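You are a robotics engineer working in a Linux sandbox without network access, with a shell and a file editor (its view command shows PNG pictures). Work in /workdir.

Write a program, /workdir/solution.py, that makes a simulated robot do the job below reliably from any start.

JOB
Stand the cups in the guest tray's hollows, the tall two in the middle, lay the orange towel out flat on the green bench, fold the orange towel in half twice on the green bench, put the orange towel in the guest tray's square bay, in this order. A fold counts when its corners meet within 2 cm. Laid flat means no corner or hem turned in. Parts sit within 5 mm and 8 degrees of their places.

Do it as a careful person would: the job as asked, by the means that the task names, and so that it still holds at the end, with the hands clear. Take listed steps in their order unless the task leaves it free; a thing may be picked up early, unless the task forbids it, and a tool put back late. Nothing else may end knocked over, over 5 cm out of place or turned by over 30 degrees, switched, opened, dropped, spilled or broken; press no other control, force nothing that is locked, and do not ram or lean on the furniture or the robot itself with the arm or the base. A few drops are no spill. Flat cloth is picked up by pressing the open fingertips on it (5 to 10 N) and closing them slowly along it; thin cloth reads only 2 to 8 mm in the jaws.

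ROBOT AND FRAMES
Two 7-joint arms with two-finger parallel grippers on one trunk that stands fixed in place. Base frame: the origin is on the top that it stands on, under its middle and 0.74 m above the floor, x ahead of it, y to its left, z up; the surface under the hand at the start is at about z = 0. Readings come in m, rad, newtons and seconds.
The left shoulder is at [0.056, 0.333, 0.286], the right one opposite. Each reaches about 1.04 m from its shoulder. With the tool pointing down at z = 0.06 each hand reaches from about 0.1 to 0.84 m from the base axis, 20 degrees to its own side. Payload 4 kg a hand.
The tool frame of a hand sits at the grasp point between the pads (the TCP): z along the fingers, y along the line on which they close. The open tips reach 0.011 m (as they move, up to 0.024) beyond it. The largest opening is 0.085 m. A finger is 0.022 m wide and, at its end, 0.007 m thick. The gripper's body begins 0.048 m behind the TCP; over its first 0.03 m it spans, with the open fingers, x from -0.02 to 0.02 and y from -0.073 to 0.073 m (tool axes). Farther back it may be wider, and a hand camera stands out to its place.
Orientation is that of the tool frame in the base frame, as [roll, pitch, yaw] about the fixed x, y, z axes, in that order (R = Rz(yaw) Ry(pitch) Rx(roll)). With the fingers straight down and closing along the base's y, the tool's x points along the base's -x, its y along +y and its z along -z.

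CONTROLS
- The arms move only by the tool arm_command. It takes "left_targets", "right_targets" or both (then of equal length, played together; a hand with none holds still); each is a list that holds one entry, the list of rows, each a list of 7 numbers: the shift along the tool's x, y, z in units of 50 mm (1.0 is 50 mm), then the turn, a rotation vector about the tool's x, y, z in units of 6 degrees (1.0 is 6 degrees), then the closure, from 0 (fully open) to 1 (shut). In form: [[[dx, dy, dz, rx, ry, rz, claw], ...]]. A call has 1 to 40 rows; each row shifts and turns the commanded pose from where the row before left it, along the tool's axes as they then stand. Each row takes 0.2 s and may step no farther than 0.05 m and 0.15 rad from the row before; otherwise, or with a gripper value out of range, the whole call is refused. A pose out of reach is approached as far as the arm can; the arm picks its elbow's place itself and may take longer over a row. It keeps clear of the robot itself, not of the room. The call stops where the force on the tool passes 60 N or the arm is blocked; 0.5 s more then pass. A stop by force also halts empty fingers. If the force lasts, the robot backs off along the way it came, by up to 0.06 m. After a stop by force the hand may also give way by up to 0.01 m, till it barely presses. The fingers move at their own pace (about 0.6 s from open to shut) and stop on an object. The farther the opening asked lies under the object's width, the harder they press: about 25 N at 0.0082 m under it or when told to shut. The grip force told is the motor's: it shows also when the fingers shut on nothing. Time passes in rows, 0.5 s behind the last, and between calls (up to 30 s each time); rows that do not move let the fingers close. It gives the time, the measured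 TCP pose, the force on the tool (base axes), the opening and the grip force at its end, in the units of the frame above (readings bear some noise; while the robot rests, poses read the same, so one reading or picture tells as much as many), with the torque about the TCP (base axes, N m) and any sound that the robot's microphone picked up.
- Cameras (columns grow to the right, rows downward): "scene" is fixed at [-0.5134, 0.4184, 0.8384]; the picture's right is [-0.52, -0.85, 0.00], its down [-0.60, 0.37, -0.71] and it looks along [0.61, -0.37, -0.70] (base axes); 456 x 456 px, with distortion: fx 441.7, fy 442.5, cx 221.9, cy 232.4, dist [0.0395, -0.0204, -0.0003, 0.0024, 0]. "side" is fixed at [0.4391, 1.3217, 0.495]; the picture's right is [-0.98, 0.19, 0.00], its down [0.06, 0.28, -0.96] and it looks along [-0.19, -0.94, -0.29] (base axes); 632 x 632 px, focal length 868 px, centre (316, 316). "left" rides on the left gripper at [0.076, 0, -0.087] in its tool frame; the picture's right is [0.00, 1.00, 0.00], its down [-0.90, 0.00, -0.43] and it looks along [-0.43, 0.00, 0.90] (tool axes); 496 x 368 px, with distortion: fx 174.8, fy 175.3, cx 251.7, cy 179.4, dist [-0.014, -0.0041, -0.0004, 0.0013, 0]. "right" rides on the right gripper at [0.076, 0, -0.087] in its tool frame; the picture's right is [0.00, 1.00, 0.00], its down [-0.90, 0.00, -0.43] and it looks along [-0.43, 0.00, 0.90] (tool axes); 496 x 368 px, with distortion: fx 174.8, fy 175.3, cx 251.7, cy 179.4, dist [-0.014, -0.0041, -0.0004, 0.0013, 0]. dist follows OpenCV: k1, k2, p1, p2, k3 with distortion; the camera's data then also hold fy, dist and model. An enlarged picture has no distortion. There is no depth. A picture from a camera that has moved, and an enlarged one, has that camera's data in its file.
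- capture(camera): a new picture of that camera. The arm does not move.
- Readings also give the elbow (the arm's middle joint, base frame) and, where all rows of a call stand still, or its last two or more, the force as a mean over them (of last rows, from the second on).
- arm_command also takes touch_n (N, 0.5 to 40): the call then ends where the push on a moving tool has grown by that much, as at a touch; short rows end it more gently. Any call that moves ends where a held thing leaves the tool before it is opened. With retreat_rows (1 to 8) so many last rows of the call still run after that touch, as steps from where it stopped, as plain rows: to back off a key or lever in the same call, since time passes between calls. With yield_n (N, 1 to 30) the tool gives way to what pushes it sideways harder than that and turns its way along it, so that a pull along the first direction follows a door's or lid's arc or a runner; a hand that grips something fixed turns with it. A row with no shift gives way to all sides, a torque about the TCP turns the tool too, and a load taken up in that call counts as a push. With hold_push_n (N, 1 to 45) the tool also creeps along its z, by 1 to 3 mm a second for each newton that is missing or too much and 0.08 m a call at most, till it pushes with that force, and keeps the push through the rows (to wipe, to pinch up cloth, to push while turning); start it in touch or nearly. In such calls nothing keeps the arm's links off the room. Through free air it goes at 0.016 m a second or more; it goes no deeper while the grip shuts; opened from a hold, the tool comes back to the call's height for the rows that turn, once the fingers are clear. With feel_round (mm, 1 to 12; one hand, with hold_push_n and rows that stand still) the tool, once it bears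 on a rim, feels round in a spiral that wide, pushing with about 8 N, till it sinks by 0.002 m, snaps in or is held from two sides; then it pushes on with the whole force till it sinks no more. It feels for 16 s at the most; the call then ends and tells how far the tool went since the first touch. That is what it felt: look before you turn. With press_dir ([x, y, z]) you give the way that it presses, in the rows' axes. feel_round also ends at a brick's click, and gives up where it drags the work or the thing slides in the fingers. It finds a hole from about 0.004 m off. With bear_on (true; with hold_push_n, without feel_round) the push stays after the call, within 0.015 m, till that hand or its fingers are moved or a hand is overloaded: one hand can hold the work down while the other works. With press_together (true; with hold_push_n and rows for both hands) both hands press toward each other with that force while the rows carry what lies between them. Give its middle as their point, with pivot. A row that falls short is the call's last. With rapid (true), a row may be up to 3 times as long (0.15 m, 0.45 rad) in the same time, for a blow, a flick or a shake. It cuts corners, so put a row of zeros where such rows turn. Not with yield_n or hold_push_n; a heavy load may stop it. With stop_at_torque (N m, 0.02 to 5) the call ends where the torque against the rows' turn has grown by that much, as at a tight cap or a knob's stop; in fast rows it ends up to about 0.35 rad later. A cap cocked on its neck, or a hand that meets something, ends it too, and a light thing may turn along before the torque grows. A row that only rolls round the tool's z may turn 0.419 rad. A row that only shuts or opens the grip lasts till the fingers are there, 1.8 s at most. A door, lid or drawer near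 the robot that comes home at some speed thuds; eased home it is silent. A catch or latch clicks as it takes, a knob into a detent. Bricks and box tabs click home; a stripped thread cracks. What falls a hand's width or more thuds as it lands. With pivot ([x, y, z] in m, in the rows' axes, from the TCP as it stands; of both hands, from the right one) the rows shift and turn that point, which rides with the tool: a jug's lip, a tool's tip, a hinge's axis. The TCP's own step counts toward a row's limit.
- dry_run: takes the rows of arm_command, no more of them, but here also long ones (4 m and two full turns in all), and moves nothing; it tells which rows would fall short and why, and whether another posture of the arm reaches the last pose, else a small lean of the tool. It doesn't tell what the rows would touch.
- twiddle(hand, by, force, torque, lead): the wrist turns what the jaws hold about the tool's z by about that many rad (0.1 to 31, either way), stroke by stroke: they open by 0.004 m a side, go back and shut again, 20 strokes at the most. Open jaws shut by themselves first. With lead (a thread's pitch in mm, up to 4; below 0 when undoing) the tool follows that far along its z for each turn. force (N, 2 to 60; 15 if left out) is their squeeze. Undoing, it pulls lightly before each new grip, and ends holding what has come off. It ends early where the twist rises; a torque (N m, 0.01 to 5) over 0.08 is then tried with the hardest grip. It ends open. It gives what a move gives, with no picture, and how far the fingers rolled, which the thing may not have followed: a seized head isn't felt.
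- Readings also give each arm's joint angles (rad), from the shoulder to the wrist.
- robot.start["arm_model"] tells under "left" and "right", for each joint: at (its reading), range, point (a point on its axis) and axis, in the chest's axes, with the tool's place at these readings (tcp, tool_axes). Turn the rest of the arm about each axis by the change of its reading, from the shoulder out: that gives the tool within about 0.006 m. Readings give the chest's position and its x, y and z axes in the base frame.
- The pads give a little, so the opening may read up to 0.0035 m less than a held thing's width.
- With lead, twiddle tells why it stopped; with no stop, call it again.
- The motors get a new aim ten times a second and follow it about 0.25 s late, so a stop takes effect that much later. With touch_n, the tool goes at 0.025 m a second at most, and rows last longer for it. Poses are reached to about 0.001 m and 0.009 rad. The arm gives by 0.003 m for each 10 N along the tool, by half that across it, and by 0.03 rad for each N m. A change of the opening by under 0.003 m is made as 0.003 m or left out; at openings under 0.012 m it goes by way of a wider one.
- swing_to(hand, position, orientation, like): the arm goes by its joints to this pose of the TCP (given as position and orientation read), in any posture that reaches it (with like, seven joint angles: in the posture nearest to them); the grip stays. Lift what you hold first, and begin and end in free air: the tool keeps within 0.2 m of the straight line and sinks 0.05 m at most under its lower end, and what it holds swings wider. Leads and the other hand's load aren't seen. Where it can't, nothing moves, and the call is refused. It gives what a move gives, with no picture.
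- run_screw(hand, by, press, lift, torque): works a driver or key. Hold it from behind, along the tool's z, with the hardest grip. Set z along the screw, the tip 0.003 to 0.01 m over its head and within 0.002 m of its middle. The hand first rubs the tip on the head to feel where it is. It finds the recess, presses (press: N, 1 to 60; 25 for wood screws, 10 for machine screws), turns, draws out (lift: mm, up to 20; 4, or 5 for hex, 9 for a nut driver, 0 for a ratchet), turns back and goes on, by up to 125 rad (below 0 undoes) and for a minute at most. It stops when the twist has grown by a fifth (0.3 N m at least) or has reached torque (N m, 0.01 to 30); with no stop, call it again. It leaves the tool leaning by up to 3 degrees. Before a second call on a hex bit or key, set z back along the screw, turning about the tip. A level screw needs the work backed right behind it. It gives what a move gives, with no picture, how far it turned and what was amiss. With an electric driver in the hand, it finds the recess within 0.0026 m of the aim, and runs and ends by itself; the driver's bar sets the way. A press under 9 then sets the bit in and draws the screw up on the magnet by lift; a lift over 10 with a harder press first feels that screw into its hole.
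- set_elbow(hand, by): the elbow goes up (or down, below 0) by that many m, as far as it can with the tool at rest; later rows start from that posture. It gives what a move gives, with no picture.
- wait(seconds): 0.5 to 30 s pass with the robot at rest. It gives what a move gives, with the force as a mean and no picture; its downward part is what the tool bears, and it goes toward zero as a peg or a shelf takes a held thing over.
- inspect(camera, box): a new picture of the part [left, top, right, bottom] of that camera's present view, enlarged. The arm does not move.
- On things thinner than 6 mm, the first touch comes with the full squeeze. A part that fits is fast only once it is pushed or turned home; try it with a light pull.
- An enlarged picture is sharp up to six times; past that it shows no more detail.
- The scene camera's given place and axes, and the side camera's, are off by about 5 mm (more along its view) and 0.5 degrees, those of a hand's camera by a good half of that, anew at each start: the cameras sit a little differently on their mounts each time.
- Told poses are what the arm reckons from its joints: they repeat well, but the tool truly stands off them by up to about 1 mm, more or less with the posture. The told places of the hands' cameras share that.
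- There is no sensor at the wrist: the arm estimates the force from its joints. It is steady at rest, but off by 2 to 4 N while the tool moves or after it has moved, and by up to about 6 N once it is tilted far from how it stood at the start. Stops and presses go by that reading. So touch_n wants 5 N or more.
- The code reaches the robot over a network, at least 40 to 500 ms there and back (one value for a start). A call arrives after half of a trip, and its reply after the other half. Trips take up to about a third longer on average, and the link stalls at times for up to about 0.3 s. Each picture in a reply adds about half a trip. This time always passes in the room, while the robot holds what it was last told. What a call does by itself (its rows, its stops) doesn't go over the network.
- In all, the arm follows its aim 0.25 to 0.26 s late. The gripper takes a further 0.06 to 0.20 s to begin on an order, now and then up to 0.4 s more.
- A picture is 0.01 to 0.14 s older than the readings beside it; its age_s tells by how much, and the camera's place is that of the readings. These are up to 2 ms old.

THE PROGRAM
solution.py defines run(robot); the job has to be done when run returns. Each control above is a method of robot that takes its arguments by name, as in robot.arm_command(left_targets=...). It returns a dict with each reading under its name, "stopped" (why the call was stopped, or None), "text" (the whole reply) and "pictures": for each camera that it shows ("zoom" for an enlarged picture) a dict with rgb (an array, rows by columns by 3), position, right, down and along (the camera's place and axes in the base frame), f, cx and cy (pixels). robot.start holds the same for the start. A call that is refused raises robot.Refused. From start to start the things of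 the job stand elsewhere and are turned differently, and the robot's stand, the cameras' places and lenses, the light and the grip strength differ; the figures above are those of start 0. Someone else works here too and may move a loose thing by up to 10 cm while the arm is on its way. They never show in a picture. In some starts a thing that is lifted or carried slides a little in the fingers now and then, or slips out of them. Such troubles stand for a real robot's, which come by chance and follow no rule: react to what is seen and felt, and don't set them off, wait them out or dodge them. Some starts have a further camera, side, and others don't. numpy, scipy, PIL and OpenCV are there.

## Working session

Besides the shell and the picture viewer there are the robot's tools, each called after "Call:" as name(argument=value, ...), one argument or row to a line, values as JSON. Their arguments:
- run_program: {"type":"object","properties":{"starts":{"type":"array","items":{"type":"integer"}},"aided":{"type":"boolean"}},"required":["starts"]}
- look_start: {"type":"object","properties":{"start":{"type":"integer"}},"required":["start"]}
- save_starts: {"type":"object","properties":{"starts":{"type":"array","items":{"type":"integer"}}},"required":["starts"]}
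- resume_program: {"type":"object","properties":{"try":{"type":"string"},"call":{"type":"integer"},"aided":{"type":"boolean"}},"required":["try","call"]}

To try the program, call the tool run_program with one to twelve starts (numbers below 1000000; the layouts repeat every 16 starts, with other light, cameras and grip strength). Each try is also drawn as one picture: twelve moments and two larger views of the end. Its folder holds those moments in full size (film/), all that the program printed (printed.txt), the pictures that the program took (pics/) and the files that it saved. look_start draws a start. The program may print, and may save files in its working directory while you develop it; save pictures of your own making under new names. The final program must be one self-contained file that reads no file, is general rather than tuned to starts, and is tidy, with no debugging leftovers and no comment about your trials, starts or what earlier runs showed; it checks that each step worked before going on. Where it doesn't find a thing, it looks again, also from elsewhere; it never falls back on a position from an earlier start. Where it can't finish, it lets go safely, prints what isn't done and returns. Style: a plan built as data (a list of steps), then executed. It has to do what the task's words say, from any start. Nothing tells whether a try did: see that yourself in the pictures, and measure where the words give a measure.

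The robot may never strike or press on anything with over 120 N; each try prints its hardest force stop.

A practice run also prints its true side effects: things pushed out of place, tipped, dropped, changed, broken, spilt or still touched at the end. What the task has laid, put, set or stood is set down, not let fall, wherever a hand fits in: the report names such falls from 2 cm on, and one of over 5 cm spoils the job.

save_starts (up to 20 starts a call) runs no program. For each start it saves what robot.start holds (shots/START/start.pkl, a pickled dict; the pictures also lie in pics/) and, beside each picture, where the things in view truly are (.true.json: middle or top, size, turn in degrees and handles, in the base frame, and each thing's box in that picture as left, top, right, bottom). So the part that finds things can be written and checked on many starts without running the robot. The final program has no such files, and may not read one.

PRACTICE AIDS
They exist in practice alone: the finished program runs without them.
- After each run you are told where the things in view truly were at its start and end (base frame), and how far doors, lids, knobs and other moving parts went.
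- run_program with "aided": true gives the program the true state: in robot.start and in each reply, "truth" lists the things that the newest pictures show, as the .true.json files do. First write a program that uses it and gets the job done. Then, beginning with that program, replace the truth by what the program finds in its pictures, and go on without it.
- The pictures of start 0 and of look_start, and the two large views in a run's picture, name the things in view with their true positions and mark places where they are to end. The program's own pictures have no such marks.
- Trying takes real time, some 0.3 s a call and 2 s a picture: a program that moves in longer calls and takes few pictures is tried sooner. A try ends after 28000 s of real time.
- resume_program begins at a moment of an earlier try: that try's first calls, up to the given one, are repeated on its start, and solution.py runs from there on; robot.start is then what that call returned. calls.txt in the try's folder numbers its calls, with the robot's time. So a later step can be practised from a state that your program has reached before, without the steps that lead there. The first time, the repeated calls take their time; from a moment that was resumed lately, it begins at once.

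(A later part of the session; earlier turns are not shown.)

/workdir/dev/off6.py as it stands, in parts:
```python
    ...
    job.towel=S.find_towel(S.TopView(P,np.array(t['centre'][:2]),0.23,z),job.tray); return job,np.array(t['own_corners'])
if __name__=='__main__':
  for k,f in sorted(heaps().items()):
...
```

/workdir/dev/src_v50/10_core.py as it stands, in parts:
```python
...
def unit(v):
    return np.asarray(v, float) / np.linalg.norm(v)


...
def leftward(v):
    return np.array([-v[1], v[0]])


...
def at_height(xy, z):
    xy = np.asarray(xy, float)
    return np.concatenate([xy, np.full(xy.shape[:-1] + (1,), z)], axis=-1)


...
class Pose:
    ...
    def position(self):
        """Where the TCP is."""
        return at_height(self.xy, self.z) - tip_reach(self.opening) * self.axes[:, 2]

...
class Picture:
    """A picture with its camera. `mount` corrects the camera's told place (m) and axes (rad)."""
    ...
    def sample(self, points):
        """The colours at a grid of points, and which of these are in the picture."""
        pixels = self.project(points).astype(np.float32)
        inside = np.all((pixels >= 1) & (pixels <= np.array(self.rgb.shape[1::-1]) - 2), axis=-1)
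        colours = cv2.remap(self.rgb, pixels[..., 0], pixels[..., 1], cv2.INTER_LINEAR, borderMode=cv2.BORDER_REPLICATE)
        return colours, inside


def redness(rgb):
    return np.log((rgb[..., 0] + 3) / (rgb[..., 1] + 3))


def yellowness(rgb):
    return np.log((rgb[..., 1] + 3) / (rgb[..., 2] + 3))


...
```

```bash
cd /workdir; for v in 23 29 30 40 42; do echo "== $v"; grep -l "bay" dev/src_v$v/*.py | tr '\n' ' '; sed -n '/^def \(carry_to_bay\|put_in_bay\|to_bay\)/,/^def [a-z_]*(/p' dev/src_v$v/50_fold.py; done; python3 dev/trk.py 051,052 | head -80
```

```text
== 23
dev/src_v23/10_core.py dev/src_v23/50_fold.py def carry_to_bay(job, release=0):
    """Take the packet by its fold and draw it over the tray's rim into the bay."""
    rig = job.rig
    a, b, _, _ = from_side(job.towel.quad, LEFT)
    inward = leftward(unit(b - a))
    grip = hem_grip((a + b) / 2, inward, 4)
    lifted = grip.shifted(inward * grip.opening / 2 + 0.02 * LEFT).but(z=0.045, opening=0.0, roll=0.0)
    end = Pose(job.tray.bay + LEFT * (0.069 - 0.6 * BITE), 0.021, 0.0, 0.0)
    way = rig.fit_all({"left": [grip, lifted] + [end.shifted(-LEFT * run).but(z=z) for run, z in (
        (0.2, 0.055), (0.08, 0.05), (0.02, 0.027), (0, 0.021))]})["left"]
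    pinch(rig, {"left": way[0]}, {"left": inward}, 4)
    gaps(rig, 'pinched', LEFT)  # DEV
    rig.go("left", *way[1:], step=0.02)
    gaps(rig, 'laid', LEFT)  # DEV
    let_go(rig, ["left"], 0.036)
    gaps(rig, 'opened', LEFT)  # DEV
== 29
dev/src_v29/10_core.py dev/src_v29/20_tray.py dev/src_v29/50_fold.py dev/src_v29/60_plan.py def carry_to_bay(job):
    """Take the packet by its fold and draw it over the tray's rim into the bay."""
    rig, quad = job.rig, job.towel.quad
    way = max(TRAY_SIDES @ job.tray.axes, key=lambda side: side @ LEFT)
    a, b, c, d = from_side(quad, way)
    inward = leftward(unit(b - a))
    grip = hem_grip((a + b) / 2, inward, 4)
    lifted = grip.shifted(inward * grip.opening / 2 + 0.02 * way).but(z=0.045, opening=0.0, roll=0.0)
    end = Pose(job.tray.bay + way * (dist(a + b, c + d) / 4 - 0.029), 0.021, grip.heading + wrap(bearing(-way) - bearing(inward)), 0.0)
    poses = rig.fit_all({"left": [grip, lifted] + [end.shifted(-way * run).but(z=z) for run, z in (
        (0.2, 0.055), (0.08, 0.05), (0.02, 0.027), (0, 0.021))]})["left"]
    if not pinch(rig, {"left": poses[0]}, {"left": inward}, 4):
        rig.go("left", rig.pose["left"].but(z=0.012))
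        return let_fall(rig, ["left"], -inward, 0.02)
    job.towel_left = job.tray.bay, 0.14
    gaps(rig, 'pinched')  # DEV
    rig.go("left", *poses[1:], step=0.02)
    gaps(rig, 'laid')  # DEV
    let_fall(rig, ["left"], way, 0.02, 0.026)


def has_size(towel, length, width, over):
== 30
dev/src_v30/10_core.py dev/src_v30/20_tray.py dev/src_v30/50_fold.py dev/src_v30/60_plan.py def carry_to_bay(job):
    """Take the packet by its fold and draw it over the tray's rim into the bay."""
    rig, (shift, bite) = job.rig, PACKET_GRIPS[job.regrips % len(PACKET_GRIPS)]
    shift, bite = PACKET_GRIPS[(job.regrips + KK // 2 % 3) % 4]; note('VAR', 'bite', bite)  # DEV
    way = max(TRAY_SIDES @ job.tray.axes, key=lambda side: side @ LEFT)
    a, b, c, d = from_side(job.towel.quad, way)
    inward = leftward(unit(b - a))
    grip = hem_grip((a + b) / 2 + shift * unit(b - a), inward, 4, bite)
    lifted = grip.shifted(inward * grip.opening / 2 + 0.02 * way).but(z=0.045, opening=0.0, roll=0.0)
    end = Pose(job.tray.bay + way * (dist(a + b, c + d) / 4 - bite + 0.014) + shift * leftward(way), 0.021,
               grip.heading + wrap(bearing(-way) - bearing(inward)), 0.0)
    poses = rig.fit_all({"left": [grip, lifted] + [end.shifted(-way * run).but(z=z) for run, z in (
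        (0.2, 0.055), (0.08, 0.05), (0.02, 0.027), (0, 0.021))]})["left"]
    if not take_hem(job, poses[0], inward, 4):
        return
    job.towel_left = job.tray.bay, 0.14
    rig.go("left", rig.pose["left"].but(z=0.02), poses[1], step=0.02)
    gaps(rig, 'pinched'); side_snap(rig, 'packet')  # DEV
    rig.go("left", *poses[2:], step=0.02)
    gaps(rig, 'laid')  # DEV
    let_fall(rig, ["left"], way, 0.02, 0.026)


def has_size(towel, length, width, over):
== 40
dev/src_v40/10_core.py dev/src_v40/20_tray.py dev/src_v40/50_fold.py dev/src_v40/60_plan.py def carry_to_bay(job):
    """Take the packet by its fold and draw it over the tray's rim into the bay."""
    rig, (shift, bite) = job.rig, PACKET_GRIPS[job.regrips % len(PACKET_GRIPS)]
    shift, bite = PACKET_GRIPS[(job.regrips + KK // 2 % 3) % 4]; note('VAR', 'bite', bite)  # DEV
    way = max(TRAY_SIDES @ job.tray.axes, key=lambda side: side @ LEFT)
    a, b, c, d = from_side(job.towel.quad, way)
    inward = leftward(unit(b - a))
    grip = hem_grip((a + b) / 2 + shift * unit(b - a), inward, 4, bite)
    lifted = grip.shifted(inward * grip.opening / 2 + 0.02 * way).but(z=0.045, opening=0.0, roll=0.0)
    end = Pose(job.tray.bay + way * (dist(a + b, c + d) / 4 - bite + 0.014) + shift * leftward(way), 0.021,
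               grip.heading + wrap(bearing(-way) - bearing(inward)), 0.0)
    poses = rig.fit_all({"left": [grip, lifted] + [end.shifted(-way * run).but(z=z) for run, z in (
        (0.2, 0.055), (0.08, 0.05), (0.02, 0.027), (0, 0.021))]})["left"]
    if not take_hem(job, poses[0], inward, 4):
        return
    job.towel_left = job.tray.bay, 0.14
    rig.go("left", rig.pose["left"].but(z=0.02), poses[1], step=0.02)
    gaps(rig, 'pinched'); side_snap(rig, 'packet')  # DEV
    rig.go("left", *poses[2:], step=0.02)
    gaps(rig, 'laid')  # DEV
    let_fall(rig, ["left"], way, 0.02, 0.026)


def has_size(towel, length, width, over):
== 42
dev/src_v42/10_core.py dev/src_v42/20_tray.py dev/src_v42/50_fold.py dev/src_v42/60_plan.py def carry_to_bay(job):
    """Take the packet by its hems and draw it over the tray's rim into the bay."""
    rig, bite = job.rig, 0.042
    shift, kind = (0.0, 0.018)[KK // 2 % 2], KK % 3
    note('VAR', shift, kind)  # DEV
    way = max(TRAY_SIDES @ job.tray.axes, key=lambda side: side @ LEFT)
    a, b, c, d = from_side(job.towel.quad, way)
    aside = job.laid.onward * shift
    sweep = Sweep((a + b) / 2 + aside * unit(b - a), leftward(unit(b - a)), bite, 1.8 * LAYER)
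    lifted = Pose(sweep.pin + 0.015 * way, 0.025, sweep.start.heading, 0.0)
    end = Pose(job.tray.bay + way * (dist(a + b, c + d) / 4 - bite + 0.004) + aside * leftward(way), BAY_FLOOR + 0.011,
               lifted.heading + wrap(bearing(-way) - bearing(sweep.inward)), 0.0)
    rim = (end.xy - job.tray.centre) @ way + TRAY_HALF[1]
    if kind == 0:
        off = laying_off(tilted(end, way, 0.7), way, bite + 0.004)
        end = tilted(end, way, 0.7)
    else:
        end = end.but(z=BAY_FLOOR + (0.001, 0.011)[kind - 1])
        apart = end.shifted(way * 0.028).but(opening=0.056)
        off = [end.blend(apart, f) for f in np.linspace(0, 1, 9)] + [apart, apart.shifted(up=0.01), apart.shifted(up=0.03), apart.shifted(up=0.08)]
    poses = rig.fit_all({"left": [sweep.start, lifted] + [end.shifted(-way * run).but(z=z, roll=end.roll * f) for run, z, f in (
        (rim + 0.04, 0.042, 0), (rim - 0.03, 0.042, 0.5), (0.04, 0.032, 1), (0.004, 0.02, 1))] + [end] + off})["left"]
    if not sweep.take(rig, poses[0], 2.4 * LAYER, 0.0045):
        return
    job.towel_left = job.tray.bay, 0.14
    rig.go("left", *poses[1:4], step=0.015); gaps(rig, 'lifted'); side_snap(rig, 'lifted')  # DEV
    rig.go("left", *poses[4:-len(off)], step=0.015, pressing=True)
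    gaps(rig, 'laid')  # DEV
    rig.go("left", *poses[-len(off):-3], step=0.01, pressing=True); gaps(rig, 'open'); side_snap(rig, 'open')  # DEV
    rig.go("left", *poses[-3:], step=0.01)


def corner_view(job, corner, z):
051_start10
  2        [483, -219, 1] [5, -2, 3] [-2, 6, 7] [-2, 9, 9] top 0.018 gap 14/13
    SIZE [140, 141, 138, 139] [7, 2, 3, 3]
    VAR drag 0.025 (0, -0.02) 0.001 0.07 None
  pressed  [483, -219, 1] [5, -2, 2] [-1, 5, 6] [-1, 9, 8] top 0.018 gap 14/13
  dragged  [483, -238, 1] [5, -3, 2] [-2, 5, 6] [-2, 9, 8] top 0.018 gap 15/14
  off      [483, -238, 1] [4, -2, 2] [-2, 5, 7] [-2, 9, 8] top 0.018 gap 14/13
    VAR drag 0.025 (0, 0.02) 0.001 0.07 None
  pressed  [483, -238, 1] [5, -3, 2] [-2, 5, 6] [-1, 10, 8] top 0.018 gap 16/14
  dragged  [483, -219, 1] [5, -2, 2] [-1, 6, 6] [-1, 10, 8] top 0.018 gap 15/13
  off      [483, -218, 1] [5, -3, 2] [-2, 5, 7] [-2, 9, 8] top 0.018 gap 15/14
    VAR drag 0.025 (0, -0.02) 0.003 0.07 None
  pressed  [483, -219, 1] [5, -2, 2] [-1, 6, 6] [-1, 11, 8] top 0.018 gap 16/14
  dragged  [484, -238, 1] [5, -2, 2] [-1, 6, 6] [-1, 11, 8] top 0.018 gap 16/14
  off      [483, -237, 1] [5, -3, 2] [-1, 5, 7] [-2, 9, 9] top 0.018 gap 16/14
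    VAR drag 0.1 (0, 0.02) 0.001 0.07 None
  pressed  [483, -237, 1] [5, -2, 2] [-1, 5, 6] [-2, 9, 8] top 0.016 gap 14/13
  dragged  [484, -219, 1] [4, -2, 2] [-2, 6, 6] [-3, 10, 8] top 0.016 gap 15/14
  off      [483, -216, 1] [4, -2, 2] [-2, 5, 6] [-2, 9, 9] top 0.016 gap 14/13
    VAR drag 0.1 (0, -0.02) 0.001 0.07 None
  pressed  [483, -216, 1] [4, -2, 2] [-2, 5, 6] [-2, 9, 8] top 0.016 gap 14/13
  dragged  [483, -234, 1] [4, -2, 2] [-2, 5, 6] [-2, 9, 8] top 0.016 gap 14/13
  off      [483, -234, 1] [4, -2, 2] [-2, 5, 6] [-2, 9, 8] top 0.016 gap 14/13
  2        [483, -234, 1] [4, -2, 2] [-2, 5, 6] [-2, 9, 8] top 0.016 gap 14/13
    SIZE [140, 144, 138, 137] [7, 4, 3, 3]
    VAR 0.029 0.04 0.016 open 0.025 0 0.015
    HELD [0.006]
  pinched  [472, -245, 1] [4, -3, 2] [1, 6, 5] [1, 10, 9] top 0.024 gap 15/13
  up       [520, -44, 1] [4, -2, 3] [2, 14, 5] [1, 16, 7] top 0.056 gap 19/18
  over     [526, 22, 1] [4, -1, 2] [2, 16, 5] [1, 18, 6] top 0.055 gap 20/19
  laid     [525, 147, 7] [4, 1, 3] [2, 18, 5] [1, 21, 8] top 0.032 gap 22/21
  open     [525, 147, 7] [3, 1, 3] [2, 18, 5] [1, 22, 8] top 0.025 gap 23/22
  free     [525, 147, 7] [3, 1, 3] [2, 18, 5] [1, 22, 8] top 0.025 gap 23/22
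    VAR drag 0.11 (0, -0.02) 0.001 0.07 0.0055
  pressed  [524, 146, 7] [4, 1, 3] [3, 18, 5] [2, 25, 9] top 0.022 gap 27/25
  dragged  [523, 127, 7] [4, 0, 3] [3, 18, 5] [2, 24, 9] top 0.022 gap 26/24
  off      [523, 126, 7] [4, 0, 3] [3, 18, 5] [2, 24, 9] top 0.022 gap 26/24
    VAR drag 0.025 (0, -0.02) 0.001 0.07 None
  pressed  [523, 126, 7] [4, 0, 3] [3, 18, 5] [2, 24, 9] top 0.021 gap 26/24
  dragged  [523, 121, 9] [5, 0, 5] [2, 10, 13] [1, 13, 12] top 0.024 gap 18/14
  off      [523, 121, 9] [5, 0, 5] [2, 12, 10] [2, 16, 10] top 0.023 gap 19/16
  bay      [523, 121, 9] [5, 0, 5] [2, 12, 10] [2, 16, 10] top 0.023 gap 19/16
    SIZE [139, 137, 140, 139] [2, 3, 0, 3]
    BAY [5, -40] [8, -41] 0
052_start10
  2        [483, -219, 1] [5, -2, 3] [-2, 6, 7] [-2, 9, 9] top 0.018 gap 14/13
    SIZE [140, 140, 136, 139] [7, 1, 4, 3]
    VAR haul 0.06 0.012 0.015 0.032 0.003
    HELD [0.012]
  pinched  [483, -233, 1] [5, -1, 3] [-2, 6, 6] [-2, 11, 8] top 0.035 gap 15/14
  up       [483, -127, 1] [5, -2, 1] [-2, 8, 4] [-1, 11, 5] top 0.049 gap 15/14
  laid     [481, -135, 1] [5, -2, 2] [-1, 8, 5] [0, 11, 7] top 0.039 gap 15/14
  free     [487, -110, 1] [5, -2, 3] [-1, 7, 5] [-1, 10, 7] top 0.017 gap 14/13
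  2        [487, -110, 1] [5, -2, 3] [-1, 7, 5] [-1, 10, 7] top 0.017 gap 14/13
    SIZE [138, 138, 141, 139] [2, 7, 2, 5]
    VAR haul 0.06 0.012 0.0 0.032 0.003
    HELD [0.0065]
  pinched  [489, -121, 1] [4, -2, 2] [-2, 7, 6] [-2, 11, 7] top 0.04 gap 15/14
  up       [515, 65, 1] [4, 0, 1] [-1, 9, 3] [-2, 10, 5] top 0.062 gap 12/12
  laid     [514, 145, 7] [5, 2, 3] [0, 11, 5] [-1, 14, 7] top 0.044 gap 16/14
  free     [513, 146, 7] [4, 2, 3] [0, 12, 6] [-1, 15, 7] top 0.031 gap 17/15
  bay      [513, 146, 7] [4, 2, 3] [0, 12, 6] [-1, 15, 7] top 0.031 gap 17/15
    SIZE [131, 141, 133, 143] [6, 0, 6, 8]
    BAY [-3, -14] [0, -14] 0
```

```bash
cd /workdir; cat dev/cv.py; ls runs/053*/c*.pkl runs/049*/c*.pkl | wc -l; python3 dev/cv.py 1 440 runs/053_start5[0-2]/c*.pkl; ls runs/053*/c*.pkl; nproc
```

```text
"""cv.py OUT N W files...: montage of corner views with true corners"""
import sys,pickle,glob,numpy as np,cv2
sys.path.insert(0,'/workdir')
exec(open('/workdir/src/10_core.py').read())
rows=[]
mark=int(sys.argv[1]); W=int(sys.argv[2])
for f in sys.argv[3:]:
    d=pickle.load(open(f,'rb')); C=np.array(d['truth']['own_corners']); row=[]
    for v in d['views']:
        P=Picture(v); im=np.ascontiguousarray(np.asarray(v['rgb'])[...,::-1])
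        if mark:
            for p in P.project(C): cv2.circle(im,tuple(int(x) for x in p),3,(255,0,0),-1)
        s=W/max(im.shape[:2]); im=cv2.resize(im,None,fx=s,fy=s,interpolation=cv2.INTER_AREA); t=np.zeros((W*3//4,W,3),np.uint8); h=min(im.shape[0],t.shape[0]); t[:h,:im.shape[1]]=im[:h]; row.append(t)
    while len(row)<4: row.append(np.zeros_like(row[0]))
    r=np.hstack(row); cv2.putText(r,f.split('/')[-2][4:]+f[-9:-4],(3,14),0,0.5,(255,255,255),1); rows.append(r)
cv2.imwrite('/workdir/tmp/m.png',np.vstack(rows))
40
runs/053_start49/c27_fold2.pkl
runs/053_start49/c36_bay.pkl
runs/053_start50/c23_fold2.pkl
runs/053_start50/c32_bay.pkl
runs/053_start51/c23_fold2.pkl
runs/053_start51/c32_bay.pkl
runs/053_start52/c28_fold2.pkl
runs/053_start52/c37_bay.pkl
runs/053_start55/c31_fold2.pkl
runs/053_start55/c40_bay.pkl
runs/053_start56/c27_fold2.pkl
runs/053_start56/c36_bay.pkl
runs/053_start57/c27_fold2.pkl
runs/053_start57/c34_bay.pkl
runs/053_start62/c25_fold2.pkl
runs/053_start62/c34_bay.pkl
runs/053_start63/c34_fold2.pkl
runs/053_start63/c43_bay.pkl
2
```

View /workdir/tmp/m.png

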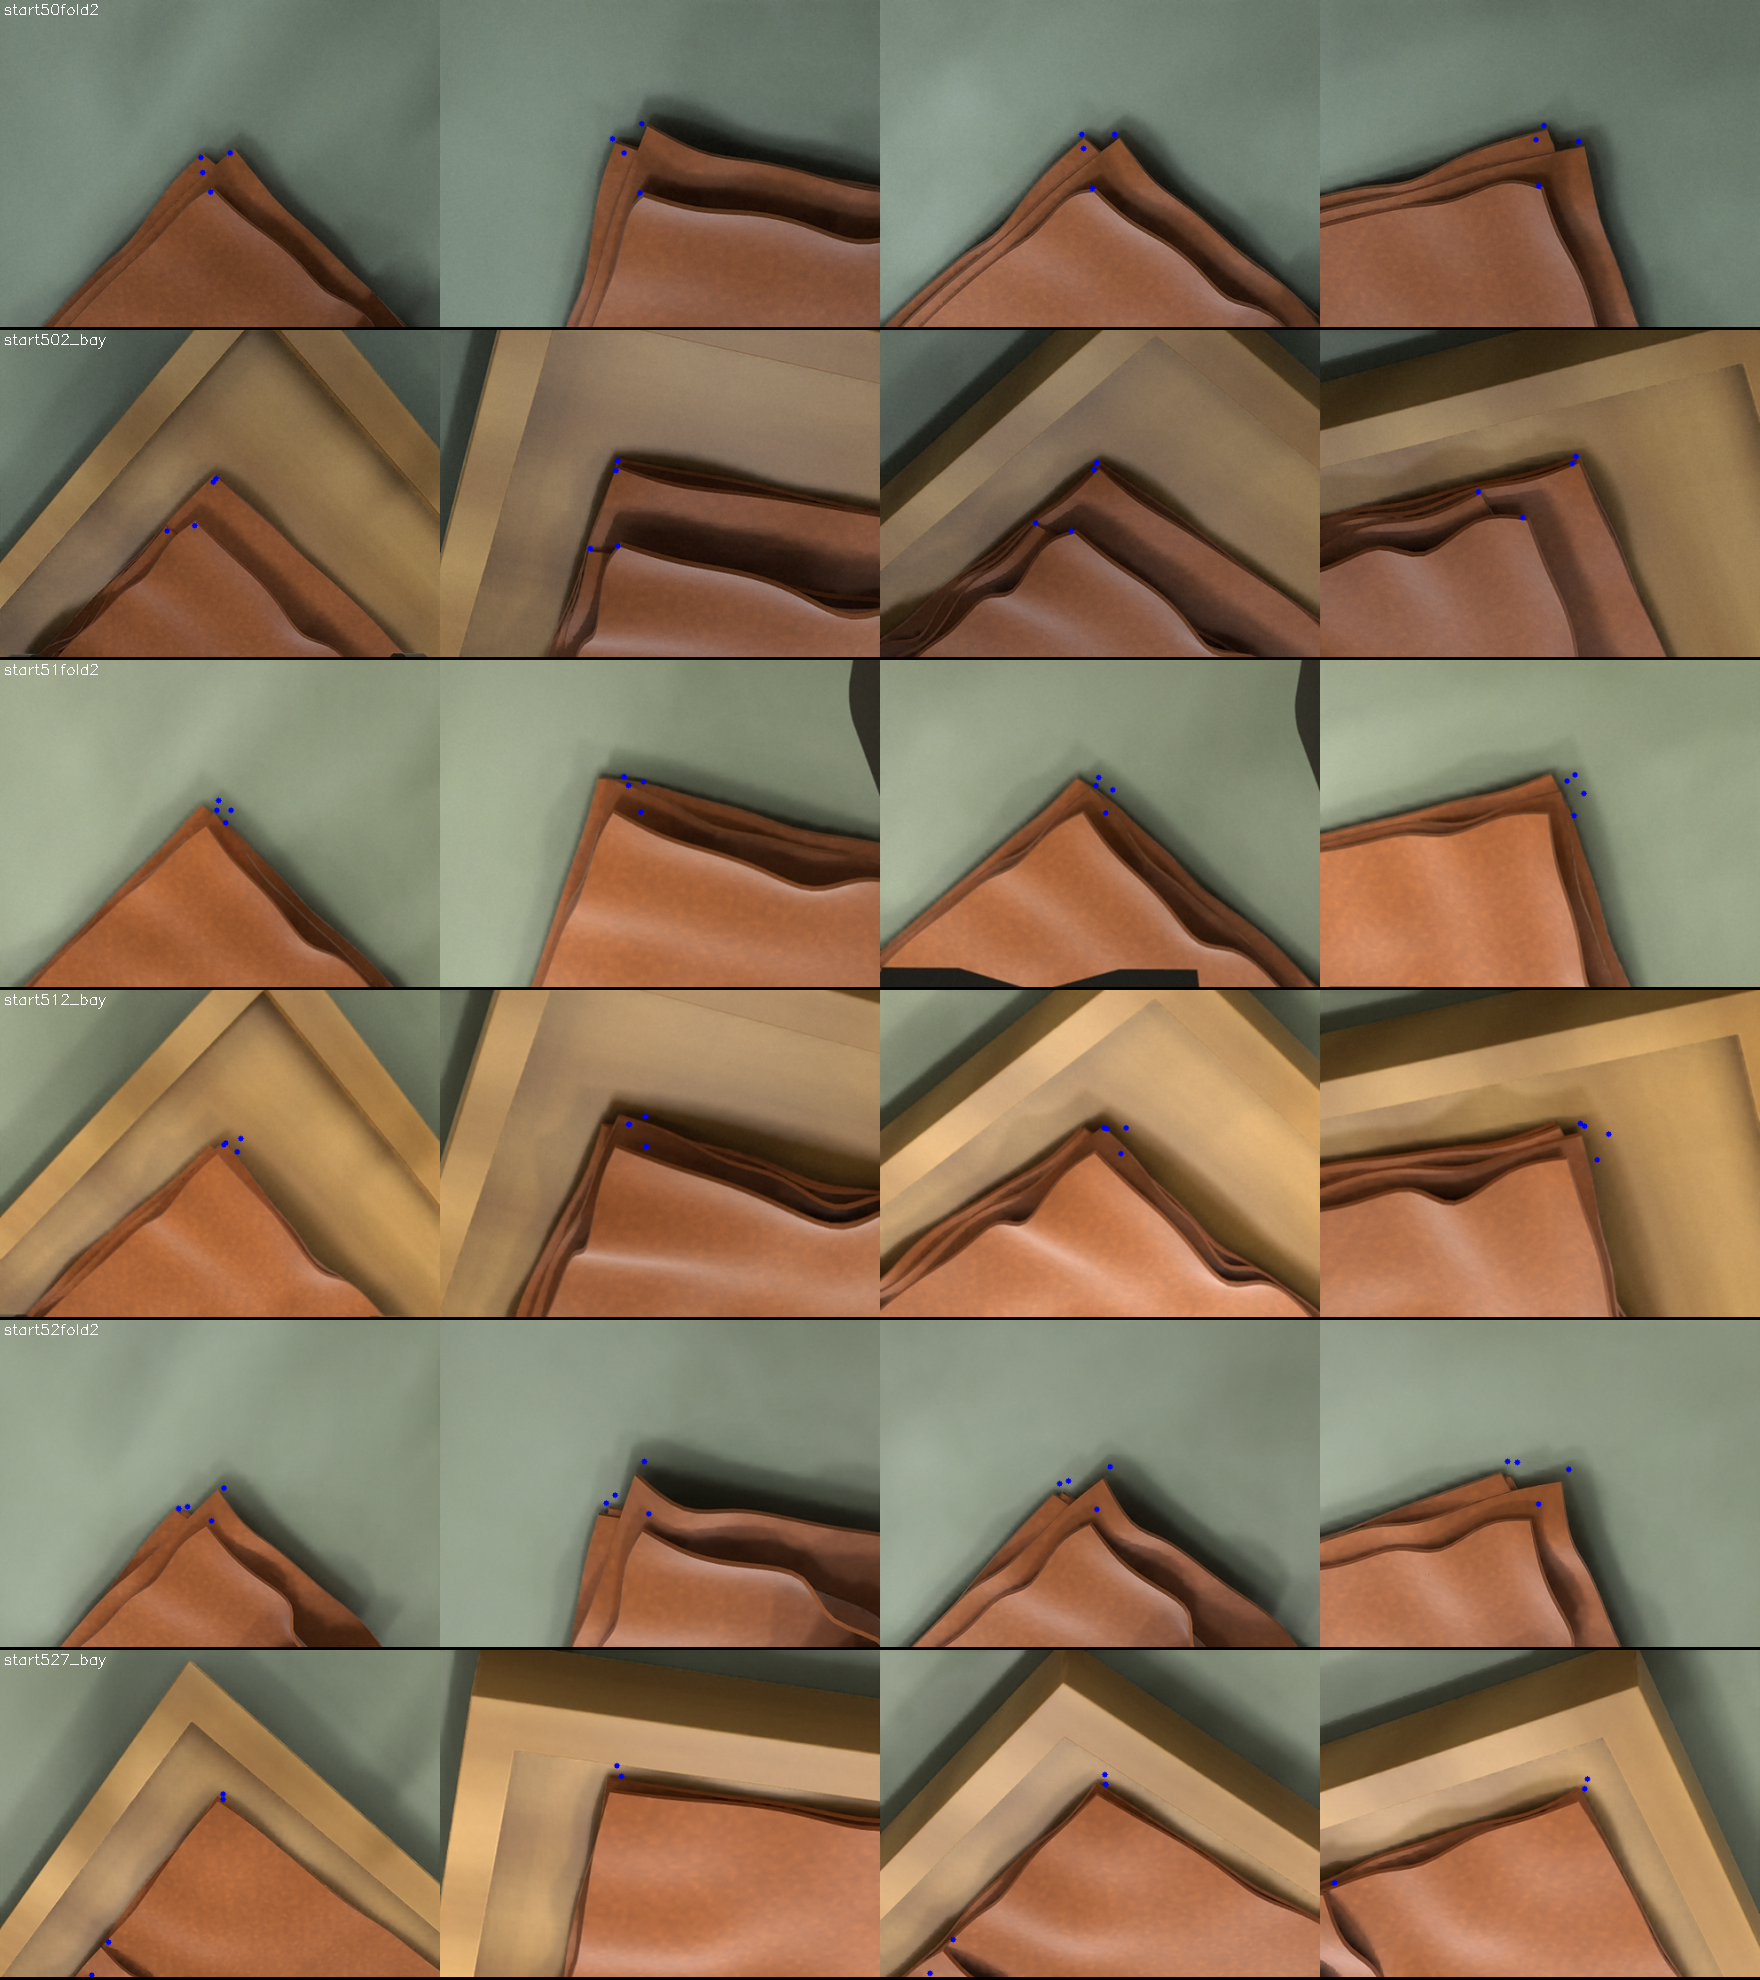

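```bash
cd /workdir; cat > src/48_corners.py <<'EOF'

# ---------------------------------------------------------------- seeing the corners of a folded towel

TIP_CELL = 0.00025


def tip_scores(picture, corner, axes, z):
    """For each cell of a view on the plane at height z, how clearly two hems run inward from it along these axes."""
    steps = TIP_CELL * np.arange(-260, 261)
    rgb, seen = picture.sample(at_height(corner + np.stack(np.meshgrid(steps, steps, indexing="ij"), axis=-1) @ axes, z))
    rgb = cv2.GaussianBlur(rgb, (0, 0), P['blur'])
    light, red = np.log(rgb[..., 0] + 10), redness(rgb) - 0.5 * yellowness(rgb)
    cloth = np.clip((red - P['c0']) / 0.08, 0, 1) * seen
    rays = []
    for axis in (0, 1):
        rise = np.maximum(np.gradient(light, axis=axis), P['wr'] * np.gradient(red, axis=axis)) / TIP_CELL
        hem = np.float32(np.tanh(np.maximum(rise, 0) / P['g']) * np.roll(cloth, -4, axis))
        kernels = []
        for slope in np.linspace(-P['s'], P['s'], 7):
            kernel = np.zeros((81, 81), np.float32)
            run = np.arange(2, P['len'])
            kernel[40 + np.round(slope * run).astype(int), 40 + run] = 1 / len(run)
            kernels.append(kernel.T if axis else kernel)
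        rays.append(np.max([cv2.filter2D(hem, -1, kernel) for kernel in kernels], axis=0))
    return np.minimum(*rays)


def see_tips(pictures, corner, axes, floor):
    """The places in space, with their scores, where all pictures show a corner of cloth."""
    z = floor + 0.008
    places = 0.001 * np.stack(np.meshgrid(np.arange(-25, 46), np.arange(-25, 46), np.arange(0, 34), indexing="ij"), axis=-1)
    places = np.concatenate([corner + places[..., :2] @ axes, floor + places[..., 2:]], axis=-1)
    scores = []
    for picture in pictures:
        rays = places - picture.position
        cells = ((picture.position + rays * (z - picture.position[2]) / rays[..., 2:])[..., :2] - corner) @ axes.T / TIP_CELL + 260
        field = ndimage.maximum_filter(tip_scores(picture, corner, axes, z), P['tol'])
        scores.append(ndimage.map_coordinates(cv2.GaussianBlur(field, (0, 0), 1.5), np.moveaxis(cells, -1, 0), order=1))
    score = np.mean(np.sort(scores, axis=0)[:P['low']], axis=0)
    peaks = (score == ndimage.maximum_filter(score, (5, 5, 9))) & (score > P['thr'])
    return sorted(zip(score[peaks], map(tuple, places[peaks])), reverse=True)
EOF
cat > dev/tp.py <<'EOF'
"""tp.py glob [k=v ...]: tips against truth"""
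import sys,pickle,glob,numpy as np,cv2,time
exec(open('/workdir/src/10_core.py').read())
P=dict(blur=1.2,c0=0.2,wr=1.0,g=120.0,s=0.4,len=30,tol=5,low=4,thr=0.4)
for a in sys.argv[2:]:
    k,v=a.split('='); P[k]=eval(v)
exec(open('/workdir/src/48_corners.py').read())
def load(f):
    d=pickle.load(open(f,'rb')); q=d['quad']; k=np.argmin(np.linalg.norm(q-d['corner'],axis=1))
    a=unit(q[(k+1)%4]-q[k]); b=unit(q[k-1]-q[k]); a=unit(a-leftward(b)); axes=np.array([a,leftward(a)])
    return d,[Picture(v,d['mount']) for v in d['views']],q[k],axes
if __name__=='__main__':
  rows=[]
  for f in sorted(glob.glob(sys.argv[1])):
    d,pics,corner,axes=load(f); C=np.array(d['truth']['own_corners']); C=C[np.argsort(C[:,2])]
    tips=see_tips(pics,corner,axes,d['z'])
    L=lambda p:np.round(1000*np.append((np.array(p[:2])-corner)@axes.T,p[2]-d['z'])).astype(int).tolist()
    print(f[5:],[L(c) for c in C]); print('     ',' '.join(f'{s:.2f}{L(p)}' for s,p in tips[:8]).replace(', ',','))
    if P.get('draw'):
        row=[]
        for p in pics:
            steps = TIP_CELL * np.arange(-260, 261)
            rgb,_=p.sample(at_height(corner + np.stack(np.meshgrid(steps, steps, indexing="ij"), axis=-1) @ axes, d['z']+0.008))
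            s=tip_scores(p,corner,axes,d['z']+0.008); im=rgb[...,::-1].copy(); im[...,0]=np.clip(s*300,0,255)
            row.append(im[150:400,150:400])
        rows.append(np.hstack(row))
  if rows:
    rows+= [rows[0]*0]*(len(rows)%2); cv2.imwrite('/workdir/tmp/m.png',np.vstack([np.hstack(rows[i:i+2]) for i in range(0,len(rows),2)]))
EOF
time python3 dev/tp.py 'runs/053*/c*.pkl' draw=1
```

```text
053_start49/c27_fold2.pkl [[10, 12, 2], [0, 16, 3], [7, 4, 16], [18, 13, 18]]
      0.50[45,6,22] 0.46[24,21,3]
053_start49/c36_bay.pkl [[115, -4, 11], [223, 26, 12], [227, 35, 15], [29, 12, 20]]
      
053_start50/c23_fold2.pkl [[12, 3, 1], [8, -2, 2], [0, 4, 5], [12, 7, 15]]
      0.61[12,7,14] 0.55[7,-1,5] 0.49[-2,5,8]
053_start50/c32_bay.pkl [[3, 1, 1], [4, 1, 3], [27, 1, 5], [17, 5, 12]]
      0.81[15,5,12] 0.79[2,1,1] 0.68[26,1,6] 0.48[5,-4,25] 0.42[44,1,15]
053_start51/c23_fold2.pkl [[3, 0, 1], [0, -2, 2], [-1, 3, 4], [2, 3, 12]]
      0.72[0,-2,4] 0.57[2,3,13] 0.52[-4,-4,25]
053_start51/c32_bay.pkl [[3, 3, 1], [2, 3, 2], [-3, 5, 4], [0, 6, 10]]
      0.63[-3,4,13] 0.61[-3,5,5] 0.49[2,4,0] 0.47[31,1,15] 0.47[34,3,12]
053_start52/c28_fold2.pkl [[18, 2, 1], [20, 0, 2], [4, 6, 5], [13, 10, 11]]
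      0.77[13,10,12] 0.72[3,5,8] 0.68[20,0,2] 0.43[10,-2,27] 0.41[3,1,27]
053_start52/c37_bay.pkl [[-1, 1, 1], [0, 2, 3], [83, 4, 8], [67, 1, 8]]
      0.87[-1,0,1]
053_start55/c31_fold2.pkl [[3, 5, 1], [9, -4, 3], [-3, 5, 18], [10, 15, 19]]
      0.62[14,13,12] 0.56[9,-3,5] 0.45[2,4,9] 0.45[3,6,4] 0.42[8,39,14]
053_start55/c40_bay.pkl [[-2, 183, 1], [-10, 170, 3], [-4, 82, 8], [2, 49, 9]]
      0.77[7,5,3] 0.64[0,11,4] 0.51[9,35,15] 0.49[6,30,19] 0.43[39,-16,9] 0.40[-4,25,28]
053_start56/c27_fold2.pkl [[14, 5, 1], [12, 3, 2], [25, 8, 20], [22, 15, 26]]
      0.87[2,28,14] 0.86[11,3,6] 0.79[28,7,15] 0.76[22,2,16] 0.64[16,-1,33] 0.60[21,0,29] 0.57[18,25,18] 0.56[17,22,22]
053_start56/c36_bay.pkl [[31, -6, 1], [-1, 5, 2], [119, -3, 7], [95, 22, 16]]
      0.89[-1,6,2] 0.86[30,-6,3] 0.47[26,6,4]
053_start57/c27_fold2.pkl [[1, 3, 1], [-3, -1, 2], [6, 9, 11], [1, 3, 11]]
      0.78[6,8,12] 0.64[-2,-1,3] 0.64[45,45,15] 0.61[39,45,17] 0.60[0,1,21] 0.57[2,3,12] 0.56[32,45,21] 0.55[31,41,24]
053_start57/c34_bay.pkl [[1, 9, 1], [0, 1, 2], [7, 7, 11], [22, 6, 12]]
      0.82[22,6,13] 0.75[0,1,3] 0.68[7,7,11] 0.57[30,45,10] 0.53[44,2,11] 0.52[-4,-3,26] 0.49[23,42,16] 0.45[3,2,32]
053_start62/c25_fold2.pkl [[8, 7, 1], [-2, 7, 3], [2, 4, 17], [8, 8, 21]]
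      0.75[-1,8,4] 0.71[6,12,15] 0.55[-2,5,17] 0.53[1,36,13] 0.53[0,33,16] 0.52[7,35,9] 0.50[10,22,4] 0.48[0,4,24]
053_start62/c34_bay.pkl [[9, 23, 2], [24, -3, 3], [-1, 5, 8], [1, 12, 13]]
      0.86[-1,6,8] 0.86[23,-3,3] 0.77[1,12,14] 0.62[-5,4,23]
053_start63/c34_fold2.pkl [[6, 4, 1], [4, -2, 3], [0, 8, 6], [3, 1, 10]]
      0.41[3,-1,6]
053_start63/c43_bay.pkl [[15, 8, 1], [15, 1, 3], [5, 10, 4], [2, 9, 7]]
      [ WARN:0@27.634] global loadsave.cpp:1063 imwrite_ Unsupported depth image for selected encoder is fallbacked to CV_8U.

real	0m27.970s
user	0m27.507s
sys	0m0.934s
```

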